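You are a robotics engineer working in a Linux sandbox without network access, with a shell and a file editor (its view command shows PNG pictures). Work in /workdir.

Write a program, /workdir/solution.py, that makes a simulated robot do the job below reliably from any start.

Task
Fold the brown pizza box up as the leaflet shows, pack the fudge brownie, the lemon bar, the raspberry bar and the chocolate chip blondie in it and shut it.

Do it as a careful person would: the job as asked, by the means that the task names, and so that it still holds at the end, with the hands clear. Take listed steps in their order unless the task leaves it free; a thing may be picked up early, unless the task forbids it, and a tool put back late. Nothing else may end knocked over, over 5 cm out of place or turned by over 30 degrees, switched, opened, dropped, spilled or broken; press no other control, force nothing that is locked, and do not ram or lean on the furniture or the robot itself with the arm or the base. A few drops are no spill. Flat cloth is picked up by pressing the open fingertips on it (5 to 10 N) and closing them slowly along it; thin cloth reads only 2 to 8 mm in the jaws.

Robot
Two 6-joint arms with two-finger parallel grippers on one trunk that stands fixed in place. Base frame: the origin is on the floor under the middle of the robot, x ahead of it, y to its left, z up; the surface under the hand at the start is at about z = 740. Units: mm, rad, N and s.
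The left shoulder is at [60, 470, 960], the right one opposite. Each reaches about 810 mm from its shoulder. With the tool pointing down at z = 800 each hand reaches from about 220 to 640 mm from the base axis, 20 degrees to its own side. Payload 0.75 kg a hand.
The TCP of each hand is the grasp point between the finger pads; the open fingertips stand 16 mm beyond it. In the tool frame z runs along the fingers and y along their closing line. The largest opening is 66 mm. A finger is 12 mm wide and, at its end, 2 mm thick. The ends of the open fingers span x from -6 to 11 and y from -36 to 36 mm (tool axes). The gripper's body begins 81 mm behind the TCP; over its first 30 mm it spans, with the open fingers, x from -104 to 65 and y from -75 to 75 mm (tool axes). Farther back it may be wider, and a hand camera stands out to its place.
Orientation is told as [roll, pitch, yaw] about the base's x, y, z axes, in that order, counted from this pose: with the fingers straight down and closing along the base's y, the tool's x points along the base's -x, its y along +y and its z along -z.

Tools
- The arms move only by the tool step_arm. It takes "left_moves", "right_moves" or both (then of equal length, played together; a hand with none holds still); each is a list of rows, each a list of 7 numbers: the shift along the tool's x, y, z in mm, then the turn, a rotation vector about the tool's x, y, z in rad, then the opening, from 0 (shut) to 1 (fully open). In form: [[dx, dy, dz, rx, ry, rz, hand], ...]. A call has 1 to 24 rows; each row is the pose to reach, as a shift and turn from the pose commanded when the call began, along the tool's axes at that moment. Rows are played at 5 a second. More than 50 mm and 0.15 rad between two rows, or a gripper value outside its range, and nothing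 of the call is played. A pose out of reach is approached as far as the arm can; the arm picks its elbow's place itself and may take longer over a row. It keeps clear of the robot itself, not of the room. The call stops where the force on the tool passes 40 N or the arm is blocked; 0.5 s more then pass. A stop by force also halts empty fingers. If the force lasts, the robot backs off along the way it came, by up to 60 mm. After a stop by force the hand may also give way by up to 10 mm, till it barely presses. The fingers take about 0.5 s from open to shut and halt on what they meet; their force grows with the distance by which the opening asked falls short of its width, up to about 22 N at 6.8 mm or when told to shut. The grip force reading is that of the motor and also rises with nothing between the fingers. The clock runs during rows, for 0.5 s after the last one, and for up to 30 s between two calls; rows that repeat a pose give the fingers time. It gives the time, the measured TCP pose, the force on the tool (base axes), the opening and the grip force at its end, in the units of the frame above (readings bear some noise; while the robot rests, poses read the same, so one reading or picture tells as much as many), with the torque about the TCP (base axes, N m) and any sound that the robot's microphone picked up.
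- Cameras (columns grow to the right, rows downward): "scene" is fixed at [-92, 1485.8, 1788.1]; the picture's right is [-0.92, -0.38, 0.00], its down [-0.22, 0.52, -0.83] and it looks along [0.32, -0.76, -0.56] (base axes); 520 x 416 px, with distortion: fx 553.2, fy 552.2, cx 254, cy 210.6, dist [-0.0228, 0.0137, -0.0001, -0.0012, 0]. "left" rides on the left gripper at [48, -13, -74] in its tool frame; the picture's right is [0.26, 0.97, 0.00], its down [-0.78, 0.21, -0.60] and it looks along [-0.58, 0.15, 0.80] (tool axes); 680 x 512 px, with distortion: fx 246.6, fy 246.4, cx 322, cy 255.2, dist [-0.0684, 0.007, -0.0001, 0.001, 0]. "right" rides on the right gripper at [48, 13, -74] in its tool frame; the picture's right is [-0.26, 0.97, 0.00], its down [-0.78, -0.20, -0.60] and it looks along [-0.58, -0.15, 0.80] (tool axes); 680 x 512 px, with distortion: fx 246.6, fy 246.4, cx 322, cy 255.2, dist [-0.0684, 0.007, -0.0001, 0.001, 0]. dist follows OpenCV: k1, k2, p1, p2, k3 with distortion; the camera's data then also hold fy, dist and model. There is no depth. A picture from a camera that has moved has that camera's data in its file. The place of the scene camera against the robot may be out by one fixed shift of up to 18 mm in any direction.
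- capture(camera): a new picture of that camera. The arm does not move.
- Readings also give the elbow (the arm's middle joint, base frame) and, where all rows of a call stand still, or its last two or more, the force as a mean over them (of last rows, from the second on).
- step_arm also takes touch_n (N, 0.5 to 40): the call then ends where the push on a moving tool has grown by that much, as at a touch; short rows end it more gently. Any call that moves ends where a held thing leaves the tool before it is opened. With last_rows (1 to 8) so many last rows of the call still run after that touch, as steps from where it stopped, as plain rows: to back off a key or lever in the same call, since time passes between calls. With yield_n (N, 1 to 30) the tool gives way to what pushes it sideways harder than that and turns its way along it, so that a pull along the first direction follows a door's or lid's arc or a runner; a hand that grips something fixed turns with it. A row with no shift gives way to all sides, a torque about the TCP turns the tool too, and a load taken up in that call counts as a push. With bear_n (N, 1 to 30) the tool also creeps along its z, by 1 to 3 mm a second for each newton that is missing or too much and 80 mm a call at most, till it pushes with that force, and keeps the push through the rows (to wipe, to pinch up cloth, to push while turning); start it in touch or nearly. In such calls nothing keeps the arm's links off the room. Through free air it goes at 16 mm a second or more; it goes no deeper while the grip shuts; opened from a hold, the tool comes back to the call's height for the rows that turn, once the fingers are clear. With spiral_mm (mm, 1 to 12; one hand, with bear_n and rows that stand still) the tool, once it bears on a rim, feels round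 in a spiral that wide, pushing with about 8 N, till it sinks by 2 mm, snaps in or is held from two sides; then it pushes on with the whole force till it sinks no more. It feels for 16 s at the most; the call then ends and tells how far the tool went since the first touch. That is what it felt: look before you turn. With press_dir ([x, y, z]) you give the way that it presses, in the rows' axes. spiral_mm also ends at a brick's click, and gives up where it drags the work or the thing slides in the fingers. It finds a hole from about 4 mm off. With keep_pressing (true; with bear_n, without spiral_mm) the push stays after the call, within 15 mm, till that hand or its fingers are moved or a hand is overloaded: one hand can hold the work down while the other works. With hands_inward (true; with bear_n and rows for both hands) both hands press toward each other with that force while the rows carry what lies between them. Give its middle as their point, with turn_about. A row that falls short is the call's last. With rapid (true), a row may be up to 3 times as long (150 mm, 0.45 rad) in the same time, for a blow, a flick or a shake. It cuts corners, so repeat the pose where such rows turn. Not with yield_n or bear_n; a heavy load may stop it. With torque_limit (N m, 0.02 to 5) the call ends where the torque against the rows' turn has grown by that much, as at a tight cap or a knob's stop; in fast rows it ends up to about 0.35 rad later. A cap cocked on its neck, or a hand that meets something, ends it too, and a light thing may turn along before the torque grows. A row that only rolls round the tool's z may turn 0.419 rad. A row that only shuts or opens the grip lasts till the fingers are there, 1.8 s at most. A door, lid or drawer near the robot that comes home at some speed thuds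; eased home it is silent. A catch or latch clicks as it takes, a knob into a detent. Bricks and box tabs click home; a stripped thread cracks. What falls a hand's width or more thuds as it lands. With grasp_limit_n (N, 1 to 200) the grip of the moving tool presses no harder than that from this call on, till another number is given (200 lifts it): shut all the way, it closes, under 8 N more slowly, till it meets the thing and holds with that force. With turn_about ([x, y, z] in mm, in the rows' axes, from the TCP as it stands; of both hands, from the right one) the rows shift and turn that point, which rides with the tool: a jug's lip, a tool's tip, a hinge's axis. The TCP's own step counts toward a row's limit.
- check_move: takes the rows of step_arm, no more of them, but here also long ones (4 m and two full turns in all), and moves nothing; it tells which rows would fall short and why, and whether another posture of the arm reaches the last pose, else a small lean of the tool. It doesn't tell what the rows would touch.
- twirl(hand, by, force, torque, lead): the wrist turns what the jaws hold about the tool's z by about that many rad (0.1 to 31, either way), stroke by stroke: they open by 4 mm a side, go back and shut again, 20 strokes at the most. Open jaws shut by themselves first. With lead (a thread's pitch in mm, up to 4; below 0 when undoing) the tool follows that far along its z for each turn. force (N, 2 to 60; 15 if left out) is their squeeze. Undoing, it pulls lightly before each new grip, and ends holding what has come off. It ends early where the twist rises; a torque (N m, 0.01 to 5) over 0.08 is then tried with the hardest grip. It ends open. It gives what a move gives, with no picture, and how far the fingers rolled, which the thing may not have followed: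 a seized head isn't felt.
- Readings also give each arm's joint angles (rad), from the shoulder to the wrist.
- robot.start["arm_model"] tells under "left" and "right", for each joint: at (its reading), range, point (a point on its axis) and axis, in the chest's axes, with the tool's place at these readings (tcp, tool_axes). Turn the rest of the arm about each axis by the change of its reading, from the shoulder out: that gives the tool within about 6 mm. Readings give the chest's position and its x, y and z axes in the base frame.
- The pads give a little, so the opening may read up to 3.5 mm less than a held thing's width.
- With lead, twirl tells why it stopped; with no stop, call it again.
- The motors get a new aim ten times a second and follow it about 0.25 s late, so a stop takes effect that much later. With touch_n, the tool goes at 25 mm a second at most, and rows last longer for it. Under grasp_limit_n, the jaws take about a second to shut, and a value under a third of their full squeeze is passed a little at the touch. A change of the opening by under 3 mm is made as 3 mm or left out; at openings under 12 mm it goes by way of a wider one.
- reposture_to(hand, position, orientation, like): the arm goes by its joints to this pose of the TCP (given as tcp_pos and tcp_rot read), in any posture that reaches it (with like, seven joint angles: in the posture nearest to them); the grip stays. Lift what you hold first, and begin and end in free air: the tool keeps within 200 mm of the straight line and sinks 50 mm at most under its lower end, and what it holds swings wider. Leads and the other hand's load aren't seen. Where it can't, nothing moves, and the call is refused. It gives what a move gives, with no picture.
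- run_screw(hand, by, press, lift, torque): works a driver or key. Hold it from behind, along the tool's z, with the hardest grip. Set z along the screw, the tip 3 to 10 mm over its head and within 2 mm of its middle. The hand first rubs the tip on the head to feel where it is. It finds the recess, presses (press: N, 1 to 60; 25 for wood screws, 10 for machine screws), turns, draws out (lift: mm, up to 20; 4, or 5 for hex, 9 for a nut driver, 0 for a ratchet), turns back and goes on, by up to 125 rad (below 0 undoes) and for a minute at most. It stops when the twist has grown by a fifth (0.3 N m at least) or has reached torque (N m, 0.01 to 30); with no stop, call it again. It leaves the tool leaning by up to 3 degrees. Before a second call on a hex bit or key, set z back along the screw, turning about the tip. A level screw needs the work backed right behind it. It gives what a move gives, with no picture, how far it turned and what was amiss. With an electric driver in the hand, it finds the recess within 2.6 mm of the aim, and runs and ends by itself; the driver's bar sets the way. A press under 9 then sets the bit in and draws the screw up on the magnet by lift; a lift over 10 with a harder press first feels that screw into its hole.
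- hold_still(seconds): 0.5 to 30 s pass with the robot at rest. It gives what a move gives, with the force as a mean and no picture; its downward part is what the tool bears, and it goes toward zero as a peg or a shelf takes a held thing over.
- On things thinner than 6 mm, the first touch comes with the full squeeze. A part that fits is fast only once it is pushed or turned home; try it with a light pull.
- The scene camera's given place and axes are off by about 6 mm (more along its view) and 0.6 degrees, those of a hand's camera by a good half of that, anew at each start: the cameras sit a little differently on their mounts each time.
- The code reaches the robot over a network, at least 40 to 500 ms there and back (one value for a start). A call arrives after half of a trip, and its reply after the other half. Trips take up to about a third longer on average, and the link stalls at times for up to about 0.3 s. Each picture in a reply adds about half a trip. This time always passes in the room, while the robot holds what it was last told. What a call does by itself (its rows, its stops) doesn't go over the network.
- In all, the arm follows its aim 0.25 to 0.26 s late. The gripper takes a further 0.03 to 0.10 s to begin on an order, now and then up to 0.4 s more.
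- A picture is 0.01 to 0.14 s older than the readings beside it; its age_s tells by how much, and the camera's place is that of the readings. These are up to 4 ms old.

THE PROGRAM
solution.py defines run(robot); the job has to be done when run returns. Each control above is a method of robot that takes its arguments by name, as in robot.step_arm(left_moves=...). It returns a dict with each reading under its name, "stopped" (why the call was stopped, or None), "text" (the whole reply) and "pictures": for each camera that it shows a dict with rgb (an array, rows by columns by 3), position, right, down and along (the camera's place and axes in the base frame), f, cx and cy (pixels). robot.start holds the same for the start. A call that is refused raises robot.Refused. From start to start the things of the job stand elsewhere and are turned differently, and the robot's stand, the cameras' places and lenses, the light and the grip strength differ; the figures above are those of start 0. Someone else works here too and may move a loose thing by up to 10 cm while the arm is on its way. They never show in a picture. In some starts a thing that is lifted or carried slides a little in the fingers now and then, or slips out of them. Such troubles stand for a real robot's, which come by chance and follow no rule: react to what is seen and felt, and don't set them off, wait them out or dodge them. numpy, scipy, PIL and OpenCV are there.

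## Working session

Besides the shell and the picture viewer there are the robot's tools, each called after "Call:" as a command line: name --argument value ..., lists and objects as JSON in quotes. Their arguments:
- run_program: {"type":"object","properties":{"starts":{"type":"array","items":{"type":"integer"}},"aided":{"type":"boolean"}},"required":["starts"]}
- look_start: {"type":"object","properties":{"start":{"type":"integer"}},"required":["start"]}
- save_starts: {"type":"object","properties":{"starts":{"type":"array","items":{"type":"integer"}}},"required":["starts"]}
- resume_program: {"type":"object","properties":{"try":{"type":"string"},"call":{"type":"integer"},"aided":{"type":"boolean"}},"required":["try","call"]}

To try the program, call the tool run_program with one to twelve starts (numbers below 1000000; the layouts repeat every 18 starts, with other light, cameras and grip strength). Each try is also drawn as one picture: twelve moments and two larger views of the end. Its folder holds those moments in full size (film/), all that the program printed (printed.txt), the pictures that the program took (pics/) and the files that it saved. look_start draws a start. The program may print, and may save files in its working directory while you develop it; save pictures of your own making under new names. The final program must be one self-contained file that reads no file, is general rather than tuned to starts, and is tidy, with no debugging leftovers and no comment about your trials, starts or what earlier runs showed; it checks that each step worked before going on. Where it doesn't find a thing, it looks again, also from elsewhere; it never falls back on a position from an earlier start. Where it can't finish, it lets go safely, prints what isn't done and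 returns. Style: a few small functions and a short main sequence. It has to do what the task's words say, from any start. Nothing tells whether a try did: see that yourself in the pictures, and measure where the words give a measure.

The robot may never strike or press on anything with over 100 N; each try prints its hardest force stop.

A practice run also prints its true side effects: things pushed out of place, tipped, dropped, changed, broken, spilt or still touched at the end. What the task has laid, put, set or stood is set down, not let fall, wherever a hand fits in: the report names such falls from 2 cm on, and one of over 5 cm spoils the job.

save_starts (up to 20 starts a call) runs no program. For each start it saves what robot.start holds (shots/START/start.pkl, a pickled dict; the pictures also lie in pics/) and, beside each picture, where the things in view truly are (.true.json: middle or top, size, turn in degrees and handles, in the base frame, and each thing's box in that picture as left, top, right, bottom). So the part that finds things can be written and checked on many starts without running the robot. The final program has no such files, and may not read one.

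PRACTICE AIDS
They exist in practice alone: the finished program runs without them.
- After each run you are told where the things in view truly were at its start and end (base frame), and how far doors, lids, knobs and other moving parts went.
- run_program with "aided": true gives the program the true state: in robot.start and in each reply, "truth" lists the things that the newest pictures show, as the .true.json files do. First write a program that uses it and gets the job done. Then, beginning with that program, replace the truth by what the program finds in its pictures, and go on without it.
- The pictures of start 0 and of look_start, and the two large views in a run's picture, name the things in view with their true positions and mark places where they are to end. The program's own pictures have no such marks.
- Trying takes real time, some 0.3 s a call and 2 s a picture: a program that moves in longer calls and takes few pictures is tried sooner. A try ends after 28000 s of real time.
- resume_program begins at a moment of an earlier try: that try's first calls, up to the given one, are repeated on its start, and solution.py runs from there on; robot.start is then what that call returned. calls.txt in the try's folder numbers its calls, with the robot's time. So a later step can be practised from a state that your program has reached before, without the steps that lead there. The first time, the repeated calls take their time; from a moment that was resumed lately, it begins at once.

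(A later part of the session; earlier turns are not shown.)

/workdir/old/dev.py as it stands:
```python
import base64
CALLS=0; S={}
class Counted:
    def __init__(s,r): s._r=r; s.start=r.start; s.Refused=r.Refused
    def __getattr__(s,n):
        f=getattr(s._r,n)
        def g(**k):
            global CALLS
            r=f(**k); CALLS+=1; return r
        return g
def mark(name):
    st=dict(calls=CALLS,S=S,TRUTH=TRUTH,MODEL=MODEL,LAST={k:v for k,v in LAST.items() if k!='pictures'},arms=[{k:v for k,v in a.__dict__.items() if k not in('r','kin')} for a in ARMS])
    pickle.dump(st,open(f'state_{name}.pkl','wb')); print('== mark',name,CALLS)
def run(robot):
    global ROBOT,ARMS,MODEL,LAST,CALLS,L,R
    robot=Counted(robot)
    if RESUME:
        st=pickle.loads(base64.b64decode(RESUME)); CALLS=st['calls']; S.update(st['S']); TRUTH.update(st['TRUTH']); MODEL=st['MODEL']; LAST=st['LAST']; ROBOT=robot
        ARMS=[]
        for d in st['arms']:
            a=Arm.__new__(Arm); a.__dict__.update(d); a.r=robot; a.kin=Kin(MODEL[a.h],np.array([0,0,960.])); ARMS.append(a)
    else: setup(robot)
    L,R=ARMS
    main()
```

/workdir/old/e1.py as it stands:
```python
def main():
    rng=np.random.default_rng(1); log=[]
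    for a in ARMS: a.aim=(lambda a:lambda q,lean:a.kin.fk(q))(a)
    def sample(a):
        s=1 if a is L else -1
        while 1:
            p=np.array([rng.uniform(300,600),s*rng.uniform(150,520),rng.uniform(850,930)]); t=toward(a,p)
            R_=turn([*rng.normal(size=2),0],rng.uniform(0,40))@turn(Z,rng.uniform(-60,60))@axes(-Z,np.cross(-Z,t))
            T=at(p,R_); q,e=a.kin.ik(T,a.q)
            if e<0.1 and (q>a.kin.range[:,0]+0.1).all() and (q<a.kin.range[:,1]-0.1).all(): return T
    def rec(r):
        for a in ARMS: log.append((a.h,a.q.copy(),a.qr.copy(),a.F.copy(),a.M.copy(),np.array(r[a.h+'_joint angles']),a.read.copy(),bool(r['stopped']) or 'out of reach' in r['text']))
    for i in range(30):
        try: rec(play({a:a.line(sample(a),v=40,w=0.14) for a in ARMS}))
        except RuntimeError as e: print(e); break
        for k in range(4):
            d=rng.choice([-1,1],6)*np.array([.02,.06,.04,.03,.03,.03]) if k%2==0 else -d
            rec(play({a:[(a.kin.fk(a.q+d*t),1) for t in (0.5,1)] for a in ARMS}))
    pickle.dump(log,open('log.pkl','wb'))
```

```bash
cd /workdir && cat src/geo.py src/arm.py src/box.py
```

```text
import cv2
import numpy as np
from numpy.linalg import inv, norm
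from scipy.ndimage import map_coordinates
from scipy.optimize import least_squares
from scipy.spatial.transform import Rotation as Rot

# ---------------------------------------------------------------- geometry (mm and degrees)
X, Y, Z = np.eye(3)
DOWN = np.diag([-1., 1, -1])
TIP = 16.0


def sin(degrees):
    return np.sin(np.radians(degrees))


def cos(degrees):
    return np.cos(np.radians(degrees))


def unit(v):
    v = np.asarray(v, float)
    return v / norm(v, axis=-1, keepdims=True)


def heading(v):
    return np.degrees(np.arctan2(v[1], v[0]))


def pose(p=(0, 0, 0), R=np.eye(3)):
    T = np.eye(4)
    T[:3, :3], T[:3, 3] = R, p
    return T


def turn(axis, degrees):
    return Rot.from_rotvec(np.radians(degrees) * unit(axis)).as_matrix()


def rotvec(R):
    return Rot.from_matrix(R).as_rotvec()


def nudged(v):
    """The pose of a small shift (mm) and turn (degrees)."""
    return pose(v[:3], Rot.from_rotvec(np.radians(v[3:])).as_matrix())


def axes(z, y):
    z = unit(z)
    y = unit(y - z * (z @ y))
    return np.c_[np.cross(y, z), y, z]


def at(p, R, local=(0, 0, TIP)):
    """The pose with these axes whose point `local` lies at p."""
    return pose(np.array(p, float) - R @ local, R)


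def between(A, B, t):
    swing = Rot.from_rotvec(rotvec(A[:3, :3].T @ B[:3, :3]) * t).as_matrix()
    return pose(A[:3, 3] + (B[:3, 3] - A[:3, 3]) * t, A[:3, :3] @ swing)


def xf(T, points):
    return np.asarray(points, float) @ T[:3, :3].T + T[:3, 3]


def nearest_rotation(M):
    u, _, vt = np.linalg.svd(M)
    return u @ vt


def offset(T):
    """The shift (mm) and turn (degrees) of a pose."""
    return np.r_[T[:3, 3], np.degrees(rotvec(T[:3, :3]))]


def leaning(tilt, toward, spin=0):
    """Tool axes with the fingers tilted toward a heading; with no spin the camera is underneath."""
    return turn(Z, toward) @ turn(Y, -tilt) @ turn(Z, spin) @ DOWN


class Trouble(Exception):
    """A step could not be done."""


# ---------------------------------------------------------------- the arms
JOINTS = [0, 1, 3, 4, 5, 6]
# Likely size of an arm's errors: base (6), joint zeros (6), link lengths (15), camera mount (6).
ARM_ERROR = np.r_[[3.8] * 3, [0.33] * 3, 0.45, 0.35, 0.25, 1.5, 1.6, 1.9, [0.4] * 15, [2.8] * 3, [0.25] * 3]


class Chain:
    """An arm's kinematics, with given errors."""

    def __init__(self, model, chest, error=np.zeros(33)):
        base = pose(chest) @ nudged(error[:6])
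        shifts = np.cumsum(np.r_[0, 0, 0, error[12:27]].reshape(6, 3), 0)
        self.axis = unit(np.array(model['axis'])[JOINTS]) @ base[:3, :3].T
        self.point = xf(base, np.array(model['point'])[JOINTS] + shifts)
        self.zero = np.array(model['at'])[JOINTS] - np.radians(error[6:12])
        self.limits = np.array(model['range'])[JOINTS].T
        self.home = base @ pose(model['tcp'] + shifts[-1], nearest_rotation(np.array(model['tool_axes']).T))
        self.camera_error = nudged(error[27:])

    def links(self, q):
        """The tool's pose, and each joint's axis with a point on it."""
        turns = Rot.from_rotvec(self.axis * (q - self.zero)[:, None]).as_matrix()
        R, t, lines = np.eye(3), np.zeros(3), []
        for axis, point, turned in zip(self.axis, self.point, turns):
            lines.append((R @ axis, R @ point + t))
            t, R = t + R @ (point - turned @ point), R @ turned
        return (pose(t, R) @ self.home, *np.swapaxes(lines, 0, 1))

    def tool(self, q):
        return self.links(q)[0]

    def torques(self, q, force, point):
        """Joint torques (N m) to hold the arm up, and to exert a force at a point of the tool."""
        T, axis, on = self.links(q)
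        masses = [(on[2], 2), (on[4], 5), (xf(T, -120 * Z), 6)]
        weight = sum((axis * np.cross(p - on, -9.81 * Z)).sum(1) * (np.arange(6) < n) for p, n in masses)
        return weight / 1000, (axis * np.cross(xf(T, point) - on, force)).sum(1) / 1000

    def solve(self, T, q):
        """The joint angles for a pose, starting from q; None if it is out of reach."""
        for _ in range(40):
            now, axis, on = self.links(q)
            miss = np.r_[T[:3, 3] - now[:3, 3], 200 * rotvec(T[:3, :3] @ now[:3, :3].T)]
            if norm(miss) < 0.02:
                break
            J = np.c_[np.cross(axis, now[:3, 3] - on), 200 * axis].T
            step = np.linalg.solve(J.T @ J + 4 * np.eye(6), J.T @ miss)
            q = np.clip(q + step * min(1, 0.4 / abs(step).max()), *self.limits)
        return q if norm(miss) < 0.5 else None


class Arm:
    """Moves one hand to true poses, leading the command by what friction, weight and load take."""

    def __init__(self, robot, hand):
        self.robot, self.hand, self.other = robot, hand, None
        self.model = robot.start['arm_model'][hand], robot.start['chest position']
        self.told = self.true = Chain(*self.model)
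        self.mount = inv(self.told.home) @ camera_pose(robot.start['pictures'][hand])
        self.note(robot.start)
        self.q, self.lean, self.opening = self.q_read, np.zeros(6), self.gap
        self.force_asked, self.force_point, self.force_trim = np.zeros(3), np.zeros(3), 0
        self.command = self.aim()

    def note(self, reply):
        def read(name):
            return np.array(reply[f'{self.hand}_{name}'])

        self.reading = pose(read('tcp_pos'), Rot.from_euler('xyz', read('tcp_rot')).as_matrix() @ DOWN)
        joints = read('joint angles')[JOINTS]
        solved = self.told.solve(self.reading, joints)
        self.q_read = joints if solved is None else solved
        self.force, self.moment, self.gap = read('contact_force'), read('moment'), float(read('finger_gap'))

    @property
    def T(self):
        return self.true.tool(self.q)

    def away(self, point):
        """The heading from the shoulder to a point."""
        return heading(point - self.true.point[1])

    def strain(self, tips, pointing):
        """How awkward it is to have the fingertips there: too far out, too near in, or the wrist too straight."""
        wrist = tips - 216 * pointing - self.true.point[1]
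        out = norm(wrist[:, :2], axis=1)
        slope = np.arctan2(wrist[:, 2], out) - np.arccos(np.minimum(norm(wrist, axis=1) / 606, 1))
        forearm = np.c_[wrist[:, :2] * (np.cos(slope) / out)[:, None], np.sin(slope)]
        bend = np.degrees(np.arccos(np.clip((forearm * pointing).sum(1), -1, 1)))
        far = np.hypot(out - 302, wrist[:, 2] - 47) - 268
        near = np.maximum(310 - norm((tips - self.true.point[1])[:, :2], axis=1), 280 - tips[:, 0])
        return (np.array([far / 8, near / 10, (26 - bend) / 5]).clip(0) ** 2).sum(0)

    def aim(self):
        weight, load = self.told.torques(self.q, self.force_asked, self.force_point)
        friction = [3, 7.7, 5, 3.3, 4.5, 3.5] + abs(weight - load) * [0, 1.1, 0.7, 0, 0, 0]
        lead = [0, -2.2, -0.6, 0, 0, 0] - weight * [0, 2, 1.1, 10, 5.7, 0] + load * [5, 5.6, 3, 11, 7, 30]
        return self.told.tool(self.q + (lead + self.lean * friction) / 1000)

    def line(self, T, opening=None, step=20):
        """A straight path from where the hand is, as (pose, opening in mm) for each row."""
        start, opening = self.T, self.opening if opening is None else opening
        move = offset(inv(start) @ T)
        rows = int(max(norm(move[:3]) / step, norm(move[3:]) / 7)) + 1
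        return [(between(start, T, (i + 1) / rows), opening) for i in range(rows)]

    def commands(self, path):
        joints = [self.q]
        for T, _ in path:
            joints.append(self.true.solve(T, joints[-1]))
            if joints[-1] is None:
                raise Trouble(f'the {self.hand} hand cannot reach {T[:3, 3].round()}')
        commands, last = [], self.command
        for q, (_, opening) in zip(joints[1:], path):
            self.lean, self.q, self.opening = np.clip(self.lean + (q - self.q) / 0.002, -1, 1), q, opening
            aim = self.aim()
            move = offset(inv(last) @ aim)
            rows = int(max(norm(move[:3]) / 48, norm(move[3:]) / 8.3)) + 1
            commands += [(between(last, aim, (i + 1) / rows), opening) for i in range(rows)]
            last = aim
        return commands

    def rows(self, commands):
        moves = [(inv(self.command) @ T, opening) for T, opening in commands]
        self.command = commands[-1][0]
        return [np.r_[T[:3, 3], rotvec(T[:3, :3]), np.clip(opening / 66, 0, 1)].tolist() for T, opening in moves]

    def follow(self, path, **options):
        return play({self: path}, **options)

    def go(self, T, opening=None, step=20, rest=0, **options):
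        path = self.line(T, opening, step)
        return self.follow(path + path[-1:] * rest, **options)

    def load(self, force=(0, 0, 0), point=(0, 0, TIP)):
        """From the next move on, exert this force at this point of the tool."""
        self.force_asked, self.force_point = np.array(force, float), point
        self.force_trim *= any(force)

    def press(self, path, force, point=(0, 0, TIP), **options):
        """Follow a path while pushing; the downward push is trimmed by what is felt."""
        self.load(force + self.force_trim * Z, point)
        reply = self.follow(path, **options)
        if not reply['stopped']:
            self.force_trim += np.clip(0.7 * (force[2] + self.force[2]), -5, 5)
        return reply

    def posture(self, T):
        """The joint angles with the least twisted wrist for a pose; None if it is out of reach."""
        seeds = [np.array([np.radians(self.away(T[:3, 3])), 0.5, 1, roll, bend, -roll])
                 for roll in (0, -1.2, 1.2) for bend in (0.8, -0.6)]
        found = [q for q in (self.true.solve(T, seed) for seed in [self.q] + seeds) if q is not None]
        return min(found, key=lambda q: abs(q[3]) + abs(q[5]) + 0.1 * abs(q - self.q).sum(), default=None)

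    def travel(self, T):
        """Go by the joints through free air; this also puts the robot's aim in step with ours."""
        q = self.posture(T)
        if q is None:
            raise Trouble(f'the {self.hand} hand cannot reach {T[:3, 3].round()}')
        self.load()
        self.lean, self.q = np.clip(self.lean + (q - self.q) / 0.002, -1, 1), q
        self.command = self.aim()
        angles = Rot.from_matrix(self.command[:3, :3] @ DOWN).as_euler('xyz')
        reply = self.robot.reposture_to(hand=self.hand, position=self.command[:3, 3].tolist(),
                                        orientation=angles.tolist(), like=np.insert(q, 2, 0).tolist())
        take_in([self], reply)

    def rise(self, height=75, opening=None):
        self.load()
        self.go(pose(height * Z) @ self.T, opening, step=14)

    def view(self):
        """A picture from this hand, placed by the arm's true kinematics."""
        view = View(self.robot.capture(camera=self.hand)['pictures'][self.hand], self.hand)
        told = pose(self.reading[:3, 3], view.T[:3, :3] @ self.mount[:3, :3].T)
        q = self.told.solve(told, self.q_read)
        view.q = self.q_read if q is None else q
        view.T = self.camera(self.true, view.q)
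        return view

    def camera(self, chain, q):
        return chain.tool(q) @ self.mount @ chain.camera_error


def take_in(moved, reply):
    """Note a reply's readings; a stop leaves both arms aiming at where they are."""
    for arm in (moved[0], moved[0].other):
        arm.note(reply)
        if reply['stopped']:
            arm.lean, arm.command = np.zeros(6), arm.reading
            arm.q = arm.q_read if arm in moved else arm.q
        elif f'{arm.hand} hand out of reach' in reply['text']:
            arm.q = arm.q_read
            arm.command = arm.aim()
    extras(reply)  #D


def play(paths, **options):
    """Play the arms' paths together, up to a stop."""
    commands = {arm: arm.commands(path) for arm, path in paths.items()}
    count = max(map(len, commands.values()))
    for first in range(0, count, 24):
        rows = {f'{arm.hand}_moves': arm.rows((list_ + list_[-1:] * count)[first:min(first + 24, count)])
                for arm, list_ in commands.items()}
        reply = next(iter(paths)).robot.step_arm(**rows, **options)
        take_in(list(paths), reply)
        if reply['stopped']:
            break
    return reply


# ---------------------------------------------------------------- finding the box
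TABLE = 740.0
EVERY_EDGE = np.ones(len(BLANK.owner), bool)


def on_table(x, y, yaw):
    return pose([x, y, TABLE], turn(Z, yaw))


def slide_to_fit(views, base, angles, span, swing):
    """Shift and turn the box on the table till card is where it should be and table is round it."""
    frames = BLANK.frames(base, angles)
    card = placed(frames, BLANK.face_owner, BLANK.face)
    around = xf(base, np.mgrid[-200:201:20, -270:440:20, 0:1].reshape(3, -1).T)
    tests = []
    for view in views:
        bare = around[np.isinf(BLANK.hits(frames, view.T[:3, 3], around).min(0))]
        tests.append((view, cv2.GaussianBlur((view.card - 0.5) * view.clear, (0, 0), 2.5),
                      xf(inv(base), np.r_[card, bare]), np.r_[np.ones(len(card)), -np.ones(len(bare))]))

    def score(B):
        return sum(view.read(image, view.pixels(xf(B, points))) @ signs for view, image, points, signs in tests)

    count = 4 if span > 60 else 2
    step = np.array([span, span, swing]) / count
    while step[0] > 2.5:
        moves = np.mgrid[(slice(-count, count + 1),) * 3].reshape(3, -1).T * step
        base = max((base @ pose([x, y, 0], turn(Z, yaw)) for x, y, yaw in moves), key=score)
        step, count = step / 2, 2 if step[0] > 12 else 1
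    return base


def fit_edges(views, base, angles, expected, spread, slack, reaches, chosen=EVERY_EDGE):
    """Refine the box's pose and creases on its edges; also how sure that is, and what share of them is found."""
    start, prior = base, 1 / np.r_[slack, spread] ** 2
    for reach in reaches:
        frames = BLANK.frames(base, angles)
        pivots = np.r_[[base[:3, 3]] * 3, placed(frames, np.arange(len(angles)), BLANK.hinge)]
        pins = np.radians(np.r_[base[:3, :3].T, placed(frames, np.arange(len(angles)), BLANK.axis, 0)])
        found = []
        for view in views:
            index, point, normal, outline, miss, strength = view.matches(frames, angles, chosen, reach)
            slope = np.stack([((view.pixels(point + 0.1 * e) - view.pixels(point)) * normal).sum(1) * 10
                              for e in (X, Y, Z)], 1)
            turning = np.einsum('nkj,nj->nk', np.cross(pins, point[:, None] - pivots), slope)
            turning[:, 3:] *= BLANK.moves[:, BLANK.owner[index]].T
            found.append((np.c_[slope @ base[:3, :3], turning], miss, strength > 0.3, outline))
        J, miss, good, outline = map(np.concatenate, zip(*found))
        noise, change = np.where(outline, 1.15, 2.8), np.zeros(len(prior))
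        for _ in range(3):
            weight = good / noise ** 2 / (1 + ((miss - J @ change) / (noise * (0.2 * reach + 0.3))) ** 2)
            sureness = J.T * weight @ J + np.diag(prior)
            pull = np.r_[offset(inv(base) @ start), expected - angles] * prior
            change = np.linalg.solve(sureness, J.T @ (weight * miss) + pull)
        base, angles = base @ nudged(change[:6]), angles + change[6:]
    return base, angles, sureness, (good & outline & (abs(miss) < 1.2)).sum() / max(outline.sum(), 80)


def scan_crease(views, base, angles, k, expected, spread):
    """The angle of crease k at which the panels that it carries best match the pictures."""
    def score(angle):
        tried = np.where(np.arange(len(angles)) == k, angle, angles)
        frames = BLANK.frames(base, tried)
        total = -2 * ((angle - expected) / spread) ** 2
        for view in views:
            _, _, pixel, normal, outline = view.edges(frames, tried, BLANK.moves[k, BLANK.owner])
            total += (view.strength(pixel, normal, outline, 2)[1].max(1) - 0.36) @ (1 + outline) + view.cover(frames) / 150
        return total

    lowest = -50 if 'ear' in BLANK.names[k] else -3
    return max(np.arange(max(expected - 2.5 * spread, lowest), min(expected + 2.5 * spread, 130), 2.5), key=score)


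class Box:
    """What is known of the box: the pose of its floor and the angle of each crease."""

    def __init__(self):
        self.base = self.spot = on_table(430, 220, 0)
        self.room = None
        self.angles, self.spread = np.zeros(len(BLANK.names)), np.full(len(BLANK.names), 0.2)

    def __getitem__(self, name):
        return self.angles[BLANK.names.index(name)]

    @property
    def yaw(self):
        return heading(self.base[:3, 0])

    def point(self, *local):
        return xf(self.base, local)

    def expect(self, name, angle=None, spread=8):
        k = BLANK.names.index(name)
        self.angles[k], self.spread[k] = self.angles[k] if angle is None else angle, spread

    def locate(self, views, span, swing):
        """Update from pictures if the box is found in them, this near to where it was."""
        self.before = self.base, self.angles.copy(), self.spread.copy()  #D
        slack, open_ = [30, 30, 0.6, 0.15, 0.15, 10], np.flatnonzero(self.spread > 6)
        base = slide_to_fit(views, on_table(*self.base[:2, 3], self.yaw), self.angles, span, swing)
        settled = ~BLANK.moves[open_].any(0)[BLANK.owner]
        base, angles, _, _ = fit_edges(views, base, self.angles, self.angles, self.spread, slack, (10, 5, 3), settled)
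        for k in 2 * sorted(open_, key=lambda k: -self.spread[k]):
            angles[k] = scan_crease(views, base, angles, k, self.angles[k], self.spread[k])
        base, angles, sureness, share = fit_edges(views, base, angles, self.angles, self.spread, slack, (5, 3, 2, 2))
        self.share = share  #D
        if share > 0.55:
            bent = np.where(self.spread > 0.3, 3, 0)
            self.base, self.angles, self.spread = base, angles, np.hypot(np.sqrt(np.diag(inv(sureness)))[6:], bent)
        return share > 0.55
```

```bash
cd /workdir && cat src/blank.py src/view.py src/survey.py src/room.py
```

```text
# ---------------------------------------------------------------- the blank
# Its own frame: x toward the right wall, y toward the lid, z up from the table.
CARD = 2.7


def panel_list():
    """(name, parent, outline laid flat); outlines run anticlockwise and begin with their crease."""
    def mirrored(points, sx, sy=1):
        points = np.array(points, float) * [sx, sy]
        return points if sx * sy > 0 else np.roll(points[::-1], 2, 0)

    def strip(y0, half0, y1, half1):
        return np.sign(y1 - y0) * np.array([(-half0, 0), (half0, 0), (half1, 0), (-half1, 0)]) \
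            + np.outer([y0, y0, y1, y1], [0, 1])

    wall = [(91.4, 93.3), (91.4, -93.3), (144.5, -93.3), (144.5, 93.3)]
    ear = [(94.8, 93.3), (142.7, 93.3), (142.7, 134), (133, 153.8), (94.8, 153.8)]
    wing = [(85.6, 326.6), (85.6, 156.6), (95.6, 157.8), (107.8, 167.8), (121, 185.6), (130.8, 205), (130.8, 305.6)]
    tab = [(66.5, -208.6), (33, -208.6), (34, -211.3), (65.5, -211.3)]
    panels = [('floor', None, strip(-96.5, 91.4, 96.7, 91.4)),
              ('front', 'floor', strip(-96.5, 93, -149.7, 93)),
              ('top', 'front', strip(-149.7, 91, -156.3, 90)),
              ('inner', 'top', strip(-156.3, 88.9, -208.6, 85.3)),
              ('back', 'floor', strip(96.7, 91.4, 149.7, 91.4)),
              ('lid', 'back', strip(149.7, 85.6, 331.8, 85.6)),
              ('flap', 'lid', strip(331.8, 82, 377.6, 70))]
    for side, sx in (('left', -1), ('right', 1)):
        panels += [(side, 'floor', mirrored(wall, sx)),
                   (side + ' front ear', side, mirrored(ear, sx, -1)),
                   (side + ' back ear', side, mirrored(ear, sx)),
                   (side + ' wing', 'lid', mirrored(wing, sx)),
                   (side + ' tab', 'inner', mirrored(tab, sx))]
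    return panels


class Blank:
    """The panels as a tree of hinges, with points along their edges and on their faces."""

    def __init__(self):
        self.names, parents, self.outlines = zip(*panel_list())
        count = len(self.names)
        self.parent = [self.names.index(p) if p else -1 for p in parents]
        self.hinge = np.array([[*o[0], CARD / 2] for o in self.outlines])
        self.axis = np.array([unit([*(o[1] - o[0]), 0]) for o in self.outlines])
        self.moves = np.eye(count, dtype=bool)
        for i in range(1, count):
            self.moves[:, i] |= self.moves[:, self.parent[i]]
        self.sides = np.zeros((count, 3, 7))
        edges = []
        for i, outline in enumerate(self.outlines):
            for k, (a, b) in enumerate(zip(outline, np.roll(outline, -1, 0))):
                along, steps = unit(b - a), int(norm(b - a) / 6)
                out = np.array([along[1], -along[0]])
                self.sides[i, :, k] = [*out, -out @ a]
                edges += [(i, *(a + (b - a) * (j + 0.5) / steps), CARD / 2, *out, 0) for j in range(steps)]
        edges = np.array(edges)
        self.owner, self.point, self.out = edges[:, 0].astype(int), edges[:, 1:4], edges[:, 4:]
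        beside = self.flat_panel(self.point + 0.5 * self.out)
        self.crease = np.where(beside < 0, -1, np.maximum(beside, self.owner))
        grid = np.mgrid[-140:141:14, -203:378:14, 0:1].reshape(3, -1).T + CARD / 2 * Z
        owner = self.flat_panel(grid)
        self.face, self.face_owner = grid[owner >= 0], owner[owner >= 0]

    def within(self, xy):
        """Whether points (panel, point, 2) lie within their panel's outline."""
        return (xy @ self.sides[:, :2] + self.sides[:, 2:]).max(2) <= 0

    def flat_panel(self, points):
        inside = self.within(points[None, :, :2])
        return np.where(inside.any(0), inside.argmax(0), -1)

    def frames(self, base, angles):
        """Where each panel is, for the floor's pose and the creases' angles (degrees)."""
        turns = Rot.from_rotvec(self.axis * np.radians(angles)[:, None]).as_matrix()
        frames = [base]
        for i in range(1, len(self.names)):
            frames.append(frames[self.parent[i]] @ pose(self.hinge[i] - turns[i] @ self.hinge[i], turns[i]))
        return np.array(frames)

    def hits(self, frames, eye, points):
        """How far along each ray from the eye (1 at its point) it meets each panel; inf where it misses."""
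        origin = (eye - frames[:, None, :3, 3]) @ frames[:, :3, :3]
        rays = (points - eye) @ frames[:, :3, :3]
        far = (CARD / 2 - origin[..., 2]) / (rays[..., 2] + 1e-9)
        return np.where(self.within(origin[..., :2] + far[..., None] * rays[..., :2]) & (far > 0), far, np.inf)


def placed(frames, owner, points, shift=1):
    return np.einsum('nij,nj->ni', frames[owner, :3, :3], points) + shift * frames[owner, :3, 3]


# ---------------------------------------------------------------- pictures
BLANK = Blank()
FINGERS = [np.array([(-2, -0.42), (-0.27, -0.35), (-0.26, -0.2), (-0.73, 0.75), (-1.3, 1.5), (-2, 1.5)]),
           np.array([(0.33, -0.2), (1.05, 0.13), (2, 0.2), (2, 1.5), (0.7, 1.5), (0.35, 0.8), (0.22, -0.08)])]


def camera_pose(picture):
    return pose(picture['position'], nearest_rotation(np.c_[picture['right'], picture['down'], picture['along']]))


class View:
    """One picture, freed of its distortion, as maps of what matters for finding card."""

    def __init__(self, picture, camera):
        self.camera = camera
        self.K = np.array([[picture['f'], 0, picture['cx']], [0, picture['f'], picture['cy']], [0, 0, 1.]])
        lens = self.K + np.diag([0, picture['fy'] - picture['f'], 0])
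        self.rgb = cv2.undistort(picture['rgb'].astype(np.float32), lens, np.array(picture['dist']), None, self.K)
        self.T = camera_pose(picture)
        pale = (self.rgb.min(2) > 0.72 * self.rgb.max(2)) & (self.rgb[..., 1] > 110)
        self.rgb /= np.median(self.rgb[pale], 0)
        logs = np.log(cv2.GaussianBlur(self.rgb, (0, 0), 0.8) + 0.04)
        self.warm, self.grey, self.blue = logs[..., 0] - logs[..., 2], logs[..., 1], self.rgb[..., 2]
        hue = (logs[..., 0] - logs[..., 1]) / np.maximum(self.warm, 0.05)
        self.card = np.clip((self.warm - 0.2) / 0.2, 0, 1) * (abs(hue - 0.38) < 0.2)
        hidden = cv2.morphologyEx((self.rgb.max(2) < 0.22).astype(np.uint8), cv2.MORPH_OPEN, np.ones((7, 7)))
        for outline in FINGERS if camera != 'scene' else []:
            corners = outline * [1 if camera == 'left' else -1, 1] * self.K[0, 0] + self.K[:2, 2]
            cv2.fillPoly(hidden, [corners.astype(np.int32)], 1)
        self.clear = 1. - cv2.dilate(hidden, np.ones((7, 7)), borderValue=1)
        self.vote = ((self.card - (self.warm < 0.2)) * self.clear)[::2, ::2]

    def pixels(self, points):
        seen = (points - self.T[:3, 3]) @ self.T[:3, :3]
        return seen[..., :2] / np.maximum(seen[..., 2:], 1) * self.K[0, 0] + self.K[:2, 2]

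    def rays(self, pixels):
        flat = (pixels - self.K[:2, 2]) / self.K[0, 0]
        return flat @ self.T[:3, :2].T + self.T[:3, 2]

    @staticmethod
    def read(image, pixels):
        return map_coordinates(image, [pixels[..., 1], pixels[..., 0]], order=1)

    def cover(self, frames):
        """How many pixels of card the box's silhouette covers, less those of the table."""
        mask = np.zeros(self.vote.shape, np.uint8)
        for frame, outline in zip(frames, BLANK.outlines):
            corners = self.pixels(xf(frame, np.c_[outline, np.full(len(outline), CARD / 2)]))
            cv2.fillConvexPoly(mask, (corners.clip(-4000, 4000) * 4).astype(np.int32), 1, shift=3)
        return 4 * self.vote[mask > 0].sum()

    def edges(self, frames, angles, chosen):
        """Of the chosen edge points those in sight: (index, place, pixel, outward normal, against the table?)."""
        index = np.flatnonzero(chosen)
        owner, eye = BLANK.owner[index], self.T[:3, 3]
        point, out = placed(frames, owner, BLANK.point[index]), placed(frames, owner, BLANK.out[index], 0)
        face, crease = frames[owner, :3, 2], BLANK.crease[index]
        side = unit(np.cross(np.cross(face, out), point - eye))
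        side *= np.where((side * out).sum(1) < 0, -1, 1)[:, None]
        pixel = self.pixels(point)
        normal = unit(side @ self.T[:3, :2])
        rim = point + CARD / 2 * np.where(crease[:, None] < 0, np.sign((side * face).sum(1))[:, None] * face, side)
        beyond = eye + self.rays(self.pixels(rim) + 3 * normal)
        outline = np.isinf(BLANK.hits(frames, eye, beyond).min(0))
        covered = (1 - BLANK.hits(frames, eye, point).min(0)) * norm(point - eye, axis=1) > 5
        keep = ~covered & (self.read(self.clear, pixel) > 0.99) & (outline | (crease < 0) | (abs(angles[crease]) > 30))
        keep &= ~outline | (self.read(self.grey, self.pixels(rim) + 7 * normal) > -0.55)
        point = np.where(outline[:, None], rim, point)[keep]
        return index[keep], point, self.pixels(point), normal[keep], outline[keep]

    def strength(self, pixel, normal, outline, reach):
        """How much it looks like the edge (0 to 1) at each half pixel along each normal."""
        steps = np.arange(-reach - 3, reach + 3.1, 0.5)
        along = np.array([-2.5, 0, 2.5])[:, None, None, None] * (normal @ [[0, 1], [-1, 0]])[:, None]
        line = pixel[:, None] + steps[:, None] * normal[:, None]
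        blue, grey = (self.read(image, line + along).mean(0) for image in (self.blue, self.grey))
        warm, clear = self.read(self.warm, line), self.read(self.clear, line)

        def rise(values, half):
            return values[:, 6 + half:values.shape[1] - 6 + half] - values[:, 6 - half:values.shape[1] - 6 - half]

        against = rise(blue, 2).clip(0) / 0.25 * np.clip(-rise(warm, 5) / 0.25, 0, 1)
        shade = sum(abs(rise(np.roll(grey, k, 1), 2)) for k in (-3, -1, 1, 3)) / 4 / 0.12
        value = np.where(outline[:, None], against, shade) * clear[:, 6:-6]
        return steps[6:-6], value / (1 + value)

    def matches(self, frames, angles, chosen, reach):
        """Edge points in sight with the offset (pixels) of the edge found near each, and its strength."""
        index, point, pixel, normal, outline = self.edges(frames, angles, chosen)
        steps, value = self.strength(pixel, normal, outline, reach)
        best = (value * (1 - 0.4 * (steps / reach) ** 2)).argmax(1)
        top = value[np.arange(len(best)), best]
        peak = (value - 0.75 * top[:, None]).clip(0) * (abs(steps - steps[best, None]) < 2.2)
        return index, point, normal, outline, peak @ steps / (peak.sum(1) + 1e-9), top


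# ---------------------------------------------------------------- calibrating the arms on the flat blank
# Fingertip place over the blank's middle (x, y, z), then tilt, its heading and spin.
SURVEY = {'left': [(10, 210, 250, 20, -60, 20), (-30, 230, 160, 40, 100, 130), (10, -20, 180, 50, 60, -160),
                   (-100, -90, 140, 35, 0, 10), (-130, 110, 240, 45, -140, -170), (60, -20, 140, 40, -100, 150)],
          'right': [(-140, -150, 140, 45, 90, -40), (-90, -260, 150, 30, 20, 110), (-50, -260, 200, 60, 80, 40),
                    (-130, -220, 160, 40, 140, -160), (-50, -320, 240, 55, 80, -180)]}
ASIDE = {'left': at([350, 520, 1040], DOWN), 'right': at([350, -330, 1040], DOWN)}


def sight_flat(view, base, span, swing):
    """Where the flat blank lies for a camera whose place is in doubt, and how surely; None if it is not found."""
    flat = np.zeros(len(BLANK.names))
    base = slide_to_fit([view], base, flat, span, swing)
    base, _, sureness, share = fit_edges([view], base, flat, flat, flat + 0.01, [30, 30, 30, 5, 5, 5], (14, 9, 6, 3, 2, 2))
    return (base, sureness[:6, :6]) if share > 0.62 else None


def calibrate(arms, sights, base):
    """Fit both arms' errors and the blank's place to the sights; tells how far each sight is from agreeing."""
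    def chains(x):
        return {arm: Chain(*arm.model, error * ARM_ERROR) for arm, error in zip(arms, x[3:].reshape(2, -1))}

    def misfit(x):
        true, lying = chains(x), base @ pose([*x[:2], 0], turn(Z, x[2]))
        return np.array([weight @ offset(inv(arm.camera(true[arm], q) @ seen) @ lying) for arm, q, seen, weight in sights])

    x = least_squares(lambda x: np.r_[np.arcsinh(misfit(x).ravel() / 2) * 2, x[3:]], np.zeros(69), method='lm').x
    for arm, chain in chains(x).items():
        arm.true = chain
    return base @ pose([*x[:2], 0], turn(Z, x[2])), norm(misfit(x), axis=1)


def survey(arms, box):
    """Look at the blank from many sides, to learn where it and the hands truly are. Gives the pictures."""
    arms[1].travel(ASIDE['right'])
    for _ in range(3):
        scene = View(arms[0].robot.capture(camera='scene')['pictures']['scene'], 'scene')
        box.base = slide_to_fit([scene], on_table(430, 220, 0), box.angles, 240, 48)
        middle = np.r_[np.clip(box.base[:2, 3], (370, 150), (450, 290)), TABLE]
        views, sights = [], []
        for arm in arms:
            for T in [at(middle + place[:3], leaning(*place[3:])) for place in SURVEY[arm.hand]] + [ASIDE[arm.hand]]:
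                arm.travel(T)
                arm.go(arm.T)
                view = arm.view()
                views.append((arm, view))
                found = T is not ASIDE[arm.hand] and (sight_flat(view, box.base, 30, 6) or sight_flat(view, box.base, 130, 30))
                if found:
                    doubt = inv(found[1]) + np.diag([0.15] * 3 + [0.02] * 3) ** 2
                    sights.append((arm, view.q, inv(view.T) @ found[0], np.linalg.cholesky(inv(doubt)).T))
        while len(sights) >= 9:
            box.base, misfit = calibrate(arms, sights, box.base)
            print('misfit', misfit)  #D
            if misfit.max() < 8:
                for arm, view in views:
                    view.T = arm.camera(arm.true, view.q)
                return [view for _, view in views]
            del sights[misfit.argmax()]
    raise Trouble('the flat box is not found')


# ---------------------------------------------------------------- room to work in
def from_above(views, points):
    """The colours of points (rows, columns, 3), mostly from the pictures that look straight down on them."""
    total, colour = 1e-9, 0
    for view in views:
        pixels, rays = view.pixels(points), unit(points - view.T[:3, 3])
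        weight = (rays[..., 2:] ** 4) * ((view.read(view.clear, pixels) > 0.99) & (rays @ view.T[:3, 2] > 0.3))[..., None]
        total = total + weight
        colour = colour + weight * np.stack([view.read(view.rgb[..., k], pixels) for k in range(3)], -1)
    return (colour / total).astype(np.float32)


def square(size):
    return np.ones((size, size), np.uint8)


class Room:
    """The table's front edge, and how far each place is from the things that stand about."""

    CELLS = np.mgrid[100:800:4, -500:900:4, TABLE:TABLE + 1].T[0].swapaxes(0, 1)

    def __init__(self, views, box):
        colour = from_above(views, self.CELLS)
        green = colour[..., 1]
        bare = (colour.min(2) > 0.8 * colour.max(2)) & (green > 0.72)
        bare &= green > 0.9 * cv2.morphologyEx(green, cv2.MORPH_CLOSE, square(5))
        card = BLANK.flat_panel(xf(inv(box.base), self.CELLS).reshape(-1, 3)).reshape(bare.shape) >= 0
        card = cv2.dilate(card.astype(np.uint8), square(5)) > 0
        x = self.CELLS[..., 0]
        ahead = ~card & (abs(self.CELLS[..., 1] - 200) < 400)
        self.edge = x[np.argmax((bare & ahead).sum(1) > 0.7 * ahead.sum(1)), 0]
        taken = (~bare & ~card & (x > self.edge + 24)).astype(np.uint8)
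        _, label, stats, _ = cv2.connectedComponentsWithStats(taken)
        taken = cv2.morphologyEx(taken * (stats[label, cv2.CC_STAT_AREA] > 8), cv2.MORPH_CLOSE, square(9))
        taken |= np.maximum.accumulate(taken * (x > 500))
        self.gaps = 4 * (cv2.distanceTransform(1 - taken, cv2.DIST_L2, 5) - cv2.distanceTransform(taken, cv2.DIST_L2, 5))

    def clearance(self, points):
        cells = (points[..., :2] - self.CELLS[0, 0, :2]) / 4
        return map_coordinates(self.gaps, [cells[..., 0], cells[..., 1]], order=1, mode='nearest')

    def bother(self, box, spots, touches, shove):
        """How badly the box would lie at each spot, for touches (arm, tip, pointing) that shove it along."""
        def spread(points, shift=1):
            return np.einsum('sij,nj->sni', spots[:, :3, :3], points) + shift * spots[:, None, :3, 3]

        card = placed(BLANK.frames(np.eye(4), box.angles), BLANK.owner, BLANK.point)[BLANK.crease < 0][::3]
        total = (14 - self.clearance(spread(np.r_[card, card + shove])).min(1)).clip(0) ** 2 / 64
        for arm, tip, pointing in touches:
            tips = spread([tip])[:, 0]
            total += arm.strain(tips, spread([pointing], 0)[:, 0])
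            if tip[2] < 1:
                total += (np.maximum(22 - self.clearance(tips), self.edge + 20 - tips[:, 0]).clip(0) / 5) ** 2
        return total

    def best_spot(self, box, touches, shove, turning):
        """The best spot near the box for these touches, and how much bother it has and saves."""
        yaws = np.arange(-30, 21, 5) if turning else []
        spots = np.array([box.base] + [on_table(x, y, yaw) for x in range(320, 541, 10) for y in range(60, 341, 10)
                                       for yaw in [box.yaw, *yaws]])
        corners = [(0, -200, 0, 1), (0, 350, 0, 1)]
        bother = self.bother(box, spots, touches, shove)
        bother += norm((spots - box.base) @ np.transpose(corners), axis=1).mean(1) / 150
        return spots[bother.argmin()], bother.min(), bother[0] - bother.min()
```

```bash
cd /workdir && cat src/front.py src/dev.py src/e1.py mk.py
```

```text
# ---------------------------------------------------------------- the front wall
def prod(box, y, z, tilt, corner=11):
    """The shut right fingers at the front wall's left end; `corner` is 11 for their tip's lower one, -6 for the upper."""
    return box.base @ at([-65, y, z], leaning(tilt, 45), (corner, 0, TIP))


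def pin_floor(arm, box, point):
    """Hold the box down with the shut fingers on its floor."""
    jaws = look(arm, box, point, -Y, 130)
    arm.go(jaws.outer(0, 70), 0)
    arm.travel(arm.T)
    arm.go(jaws.outer(0, 8), step=14)
    arm.go(jaws.outer(0, 0), step=4)
    for _ in range(2):
        arm.press([(arm.T, 0)] * 2, -16 * Z)


def bear_on_wall(right, box, weight):
    """Press the front wall's top down and a little inward; tells whether the tabs clicked."""
    push = -weight * Z + 0.25 * weight * box.base[:3, 1]
    return 'click' in right.press([(prod(box, -80, 57, 68), 0)] * 3, push, (15, 0, 0))['text']


def raise_front(left, right, box):
    """Push the front wall upright with the right hand, climb over its top and hold it there."""
    pin_floor(left, box, [-40, 25, CARD])
    right.go(right.T, 0)
    right.travel(prod(box, -190, 120, 56, -6))
    arc = [prod(box, -96.5 - 48 * cos(a) - 2.7 * sin(a), 1.35 + 48 * sin(a) - 2.7 * cos(a), 56, -6)
           for a in np.linspace(box['front'] - 4, 91, 14)]
    right.go(pose(-15 * box.base[:3, 1]) @ arc[0], step=14)
    right.follow([(T, 0) for T in arc])
    trace(right, 'up')  #D
    right.robot.hold_still(seconds=15)
    for y, z, tilt in ((-103.5, 47, 62), (-99, 62.5, 66), (-92, 63.5, 68), (-80, 63, 68)):
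        right.go(prod(box, y, z, tilt), step=3)
        trace(right, f'y{y}')  #D
    for weight in (8, 16, 23, 29, 32):
        bear_on_wall(right, box, weight)
        trace(right, f'N{weight}')  #D
    let_up(left)
    for name, angle in (('front', 90), ('top', 15), ('inner', 85)):
        box.expect(name, angle, 12)


def roll_in(left, right, box):
    """Turn the inner wall down with the left hand while the right one presses its tabs into their slots."""
    jaws = look(left, box, [52, -96.5, 0], -Y)
    left.go(jaws.outer(4, 85, 0, 50), 50)
    left.travel(left.T)
    keys = [(4, 85, 50), (4, 62, 50), (3, 50, 48), (3, 40, 43), (2.5, 30, 37), (2, 20, 24), (2, 15, 16)]
    keys += [(2, 15, gap) for gap in (13, 10, 7, 13, 10, 7)]
    for k, (start, end) in enumerate(zip(keys, keys[1:])):
        left.load(-2 * Z, jaws.tip(-40))
        reply = left.follow([(jaws.outer(x, z, 0, gap), gap) for x, z, gap in steps(start, end, 5)], grasp_limit_n=14)
        trace(left, f'z{end[1]}')  #D
        if 'click' in reply['text'] or bear_on_wall(right, box, 32 if k < 9 else 36):
            break
        trace(right, 'R')  #D
    right.load()
    right.go(prod(box, -81, 80, 68), step=4)
    right.go(prod(box, -190, 130, 62))
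    left.load()
    left.go(left.T, 66, rest=2)
    left.rise(100)


def lock_front(left, right, box):
    """Stand the front wall up and roll the inner wall over till its tabs hold."""
    for _ in range(4):
        make_room(left, box, [(left, (52, -96, 15), -Z), (left, (-40, 25, CARD), -Z),
                              (right, (-65, -135, 36), leaning(56, 45)[:, 2]), (right, (-65, -80, 40), leaning(68, 45)[:, 2])])
        for sx in SIDES:
            take_wall(left, box, sx)
        mark('square')  #D
        raise_front(left, right, box)
        mark('raised')  #D
        roll_in(left, right, box)
        watch(right, box)
        for name, angle in (('front', 80), ('top', 70), ('inner', 90)):
            box.expect(name, angle, 30)
        look(left, box, [0, -96.5, 0], -Y, 130)
        if box['front'] > 82 and box['top'] + box['inner'] > 160:
            return
        raise Trouble('once')  #D
    raise Trouble('the front wall does not lock')


import pickle, base64, time
np.set_printoptions(precision=1, suppress=True, linewidth=220)
TRUTH = {}; CALLS = 0; S = {}; CLOCK = [0]; TR = []
TN = {'front wall': 'front', 'wall top': 'top', 'inner wall': 'inner', 'back wall': 'back', 'lid': 'lid', 'lid flap': 'flap', 'left side': 'left', 'right side': 'right'}
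class Counted:
    def __init__(s, r): s._r = r; s.start = r.start; s.Refused = r.Refused
    def __getattr__(s, n):
        f = getattr(s._r, n)
        def g(**k):
            global CALLS
            r = f(**k); CALLS += 1; CLOCK[0] = r.get('time_s', CLOCK[0])
            for t in r.get('truth', []):
                m = t['name'].replace('brown pizza box', '').strip() or 'box'; TRUTH[TN.get(m, m.replace('lid wing', 'wing'))] = t
            return r
        return g
def short(n): return ''.join(w[0] for w in n.split()) if ' ' in n else n[:2]
def extras(r):
    e = [l for l in r['text'].split('\n') if not l.startswith(('left_', 'right_', 'time_s', 'chest', 'left joints', 'right joints', 'stops so far', 'hardest press')) and l]
    if e: flush(); print('   !', CALLS, str(e)[:260])
def tangles(): return {n: t['now'] for n, t in TRUTH.items() if 'now' in t}
def flush():
    if TR: print('    ', ' '.join(TR)); TR.clear()
def trace(arm, tag):
    a = tangles(); old = S.get('ta', {}); S['ta'] = a
    TR.append(f"{tag}[g{arm.gap:.0f} F{arm.force[2]:.0f} " + ','.join(f'{short(n)}{v:.0f}' for n, v in a.items() if abs(v - old.get(n, 0)) > 1.5) + ']')
def compare(box, views, tag=''):
    flush(); b = TRUTH.get('box'); a = tangles(); S['ta'] = a
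    S['looks'] = S.get('looks', 0) + 1
    pickle.dump(dict(calls=CALLS, T=[(v.camera, v.T) for v in views], before=getattr(box, 'before', None), after=(box.base, box.angles, box.spread), truth=(b, a), gauge=S.get('gauge')), open(f'look_{CALLS:04d}.pkl', 'wb'))
    err = ''
    if b:
        G = S.get('gauge', np.eye(4)) @ box.base; err = f"err {G[:2, 3] - b['centre'][:2]} {heading(G[:3, 0]) - b['yaw']:.1f}" + (f" TILT{b['tilt']}" if b['tilt'] else '')
    print(f'{CALLS} {CLOCK[0]:.0f}s {tag}', box.base[:2, 3].round().astype(int), f'{box.yaw:.0f} sh{box.share:.2f}', err,
          ' '.join(f"{short(n)}{v:.0f}" + (f'({a[n]:.0f})' if n in a and abs(a[n] - v) > 2.5 else '') for n, v in zip(BLANK.names, box.angles) if abs(v) > 2 or abs(a.get(n, 0)) > 2))
def gauge(box):
    b = TRUTH.get('box')
    if b: S['gauge'] = on_table(*b['centre'][:2], b['yaw']) @ inv(box.base); print('gauge', offset(inv(box.base) @ S['gauge'] @ box.base))
def mark(name):
    flush()
    st = dict(calls=CALLS, S=S, TRUTH=TRUTH, box={**box.__dict__, 'room': box.room and box.room.__dict__}, arms=[{k: (v.__dict__ if isinstance(v, Chain) else v) for k, v in a.__dict__.items() if k not in ('robot', 'other')} for a in (L, R)])
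    pickle.dump(st, open(f'state_{name}.pkl', 'wb')); print('== mark', name, CALLS, f'{CLOCK[0]:.0f}s')
def run(robot):
    global CALLS, L, R, box
    robot = Counted(robot); box = Box()
    if RESUME:
        st = pickle.loads(base64.b64decode(RESUME)); CALLS = st['calls']; S.update(st['S']); TRUTH.update(st['TRUTH']); box.__dict__.update(st['box']); A = []
        if box.room: d = box.room; box.room = Room.__new__(Room); box.room.__dict__.update(d)
        for d in st['arms']:
            a = Arm.__new__(Arm); a.__dict__.update(d); a.robot = robot; A.append(a)
            for k in ('told', 'true'): c = Chain.__new__(Chain); c.__dict__.update(d[k]); setattr(a, k, c)
        L, R = A
    else: L, R = Arm(robot, 'left'), Arm(robot, 'right')
    L.other, R.other = R, L
    try: main()
    except Trouble as t: flush(); print('TROUBLE', t)
    flush()
def main():
    views=survey((L,R),box); gauge(box); box.room=Room(views,box); pickle.dump([(v.camera,v.T) for v in views]+[box.base,TRUTH,S],open('survey.pkl','wb'))
    watch(R,box); mark('s')
    fold_sides(L,box); mark('sides')
    for sy in (-1,1):
        for sx in SIDES: fold_ear(L,box,sx,sy)
    mark('ears')
    crease(L,box,'inner',52.3,84,146); mark('inner')
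    crease(L,box,'front',60,46,94); mark('front')
    lock_front(L,R,box); mark('lock')
import sys,base64,pickle,glob,os
PARTS=['geo','blank','view','arm','box','survey','room','hands','front','lid','bars','job']
src=''.join(open(f'src/{f}.py').read() for f in PARTS if os.path.exists(f'src/{f}.py'))
if sys.argv[1]=='final':
    open('solution.py','w').write(open('src/head.py').read()+''.join(l for l in src.splitlines(True) if not l.rstrip().endswith('#D')).rstrip()+'\n'); sys.exit()
res='RESUME=None\n'
if len(sys.argv)>2:
    d=glob.glob(f'runs/{int(sys.argv[2]):03d}_*')[0] if sys.argv[2].isdigit() else glob.glob('runs/'+sys.argv[2]+'*')[0]
    b=open(glob.glob(f'{d}/**/state_{sys.argv[3]}.pkl',recursive=True)[0],'rb').read()
    res=f'RESUME={base64.b64encode(b)!r}\n'; print('try',d,'call',pickle.loads(b)['calls'])
open('solution.py','w').write(src+open('src/dev.py').read()+open(f'src/{sys.argv[1]}.py').read()+res)
```

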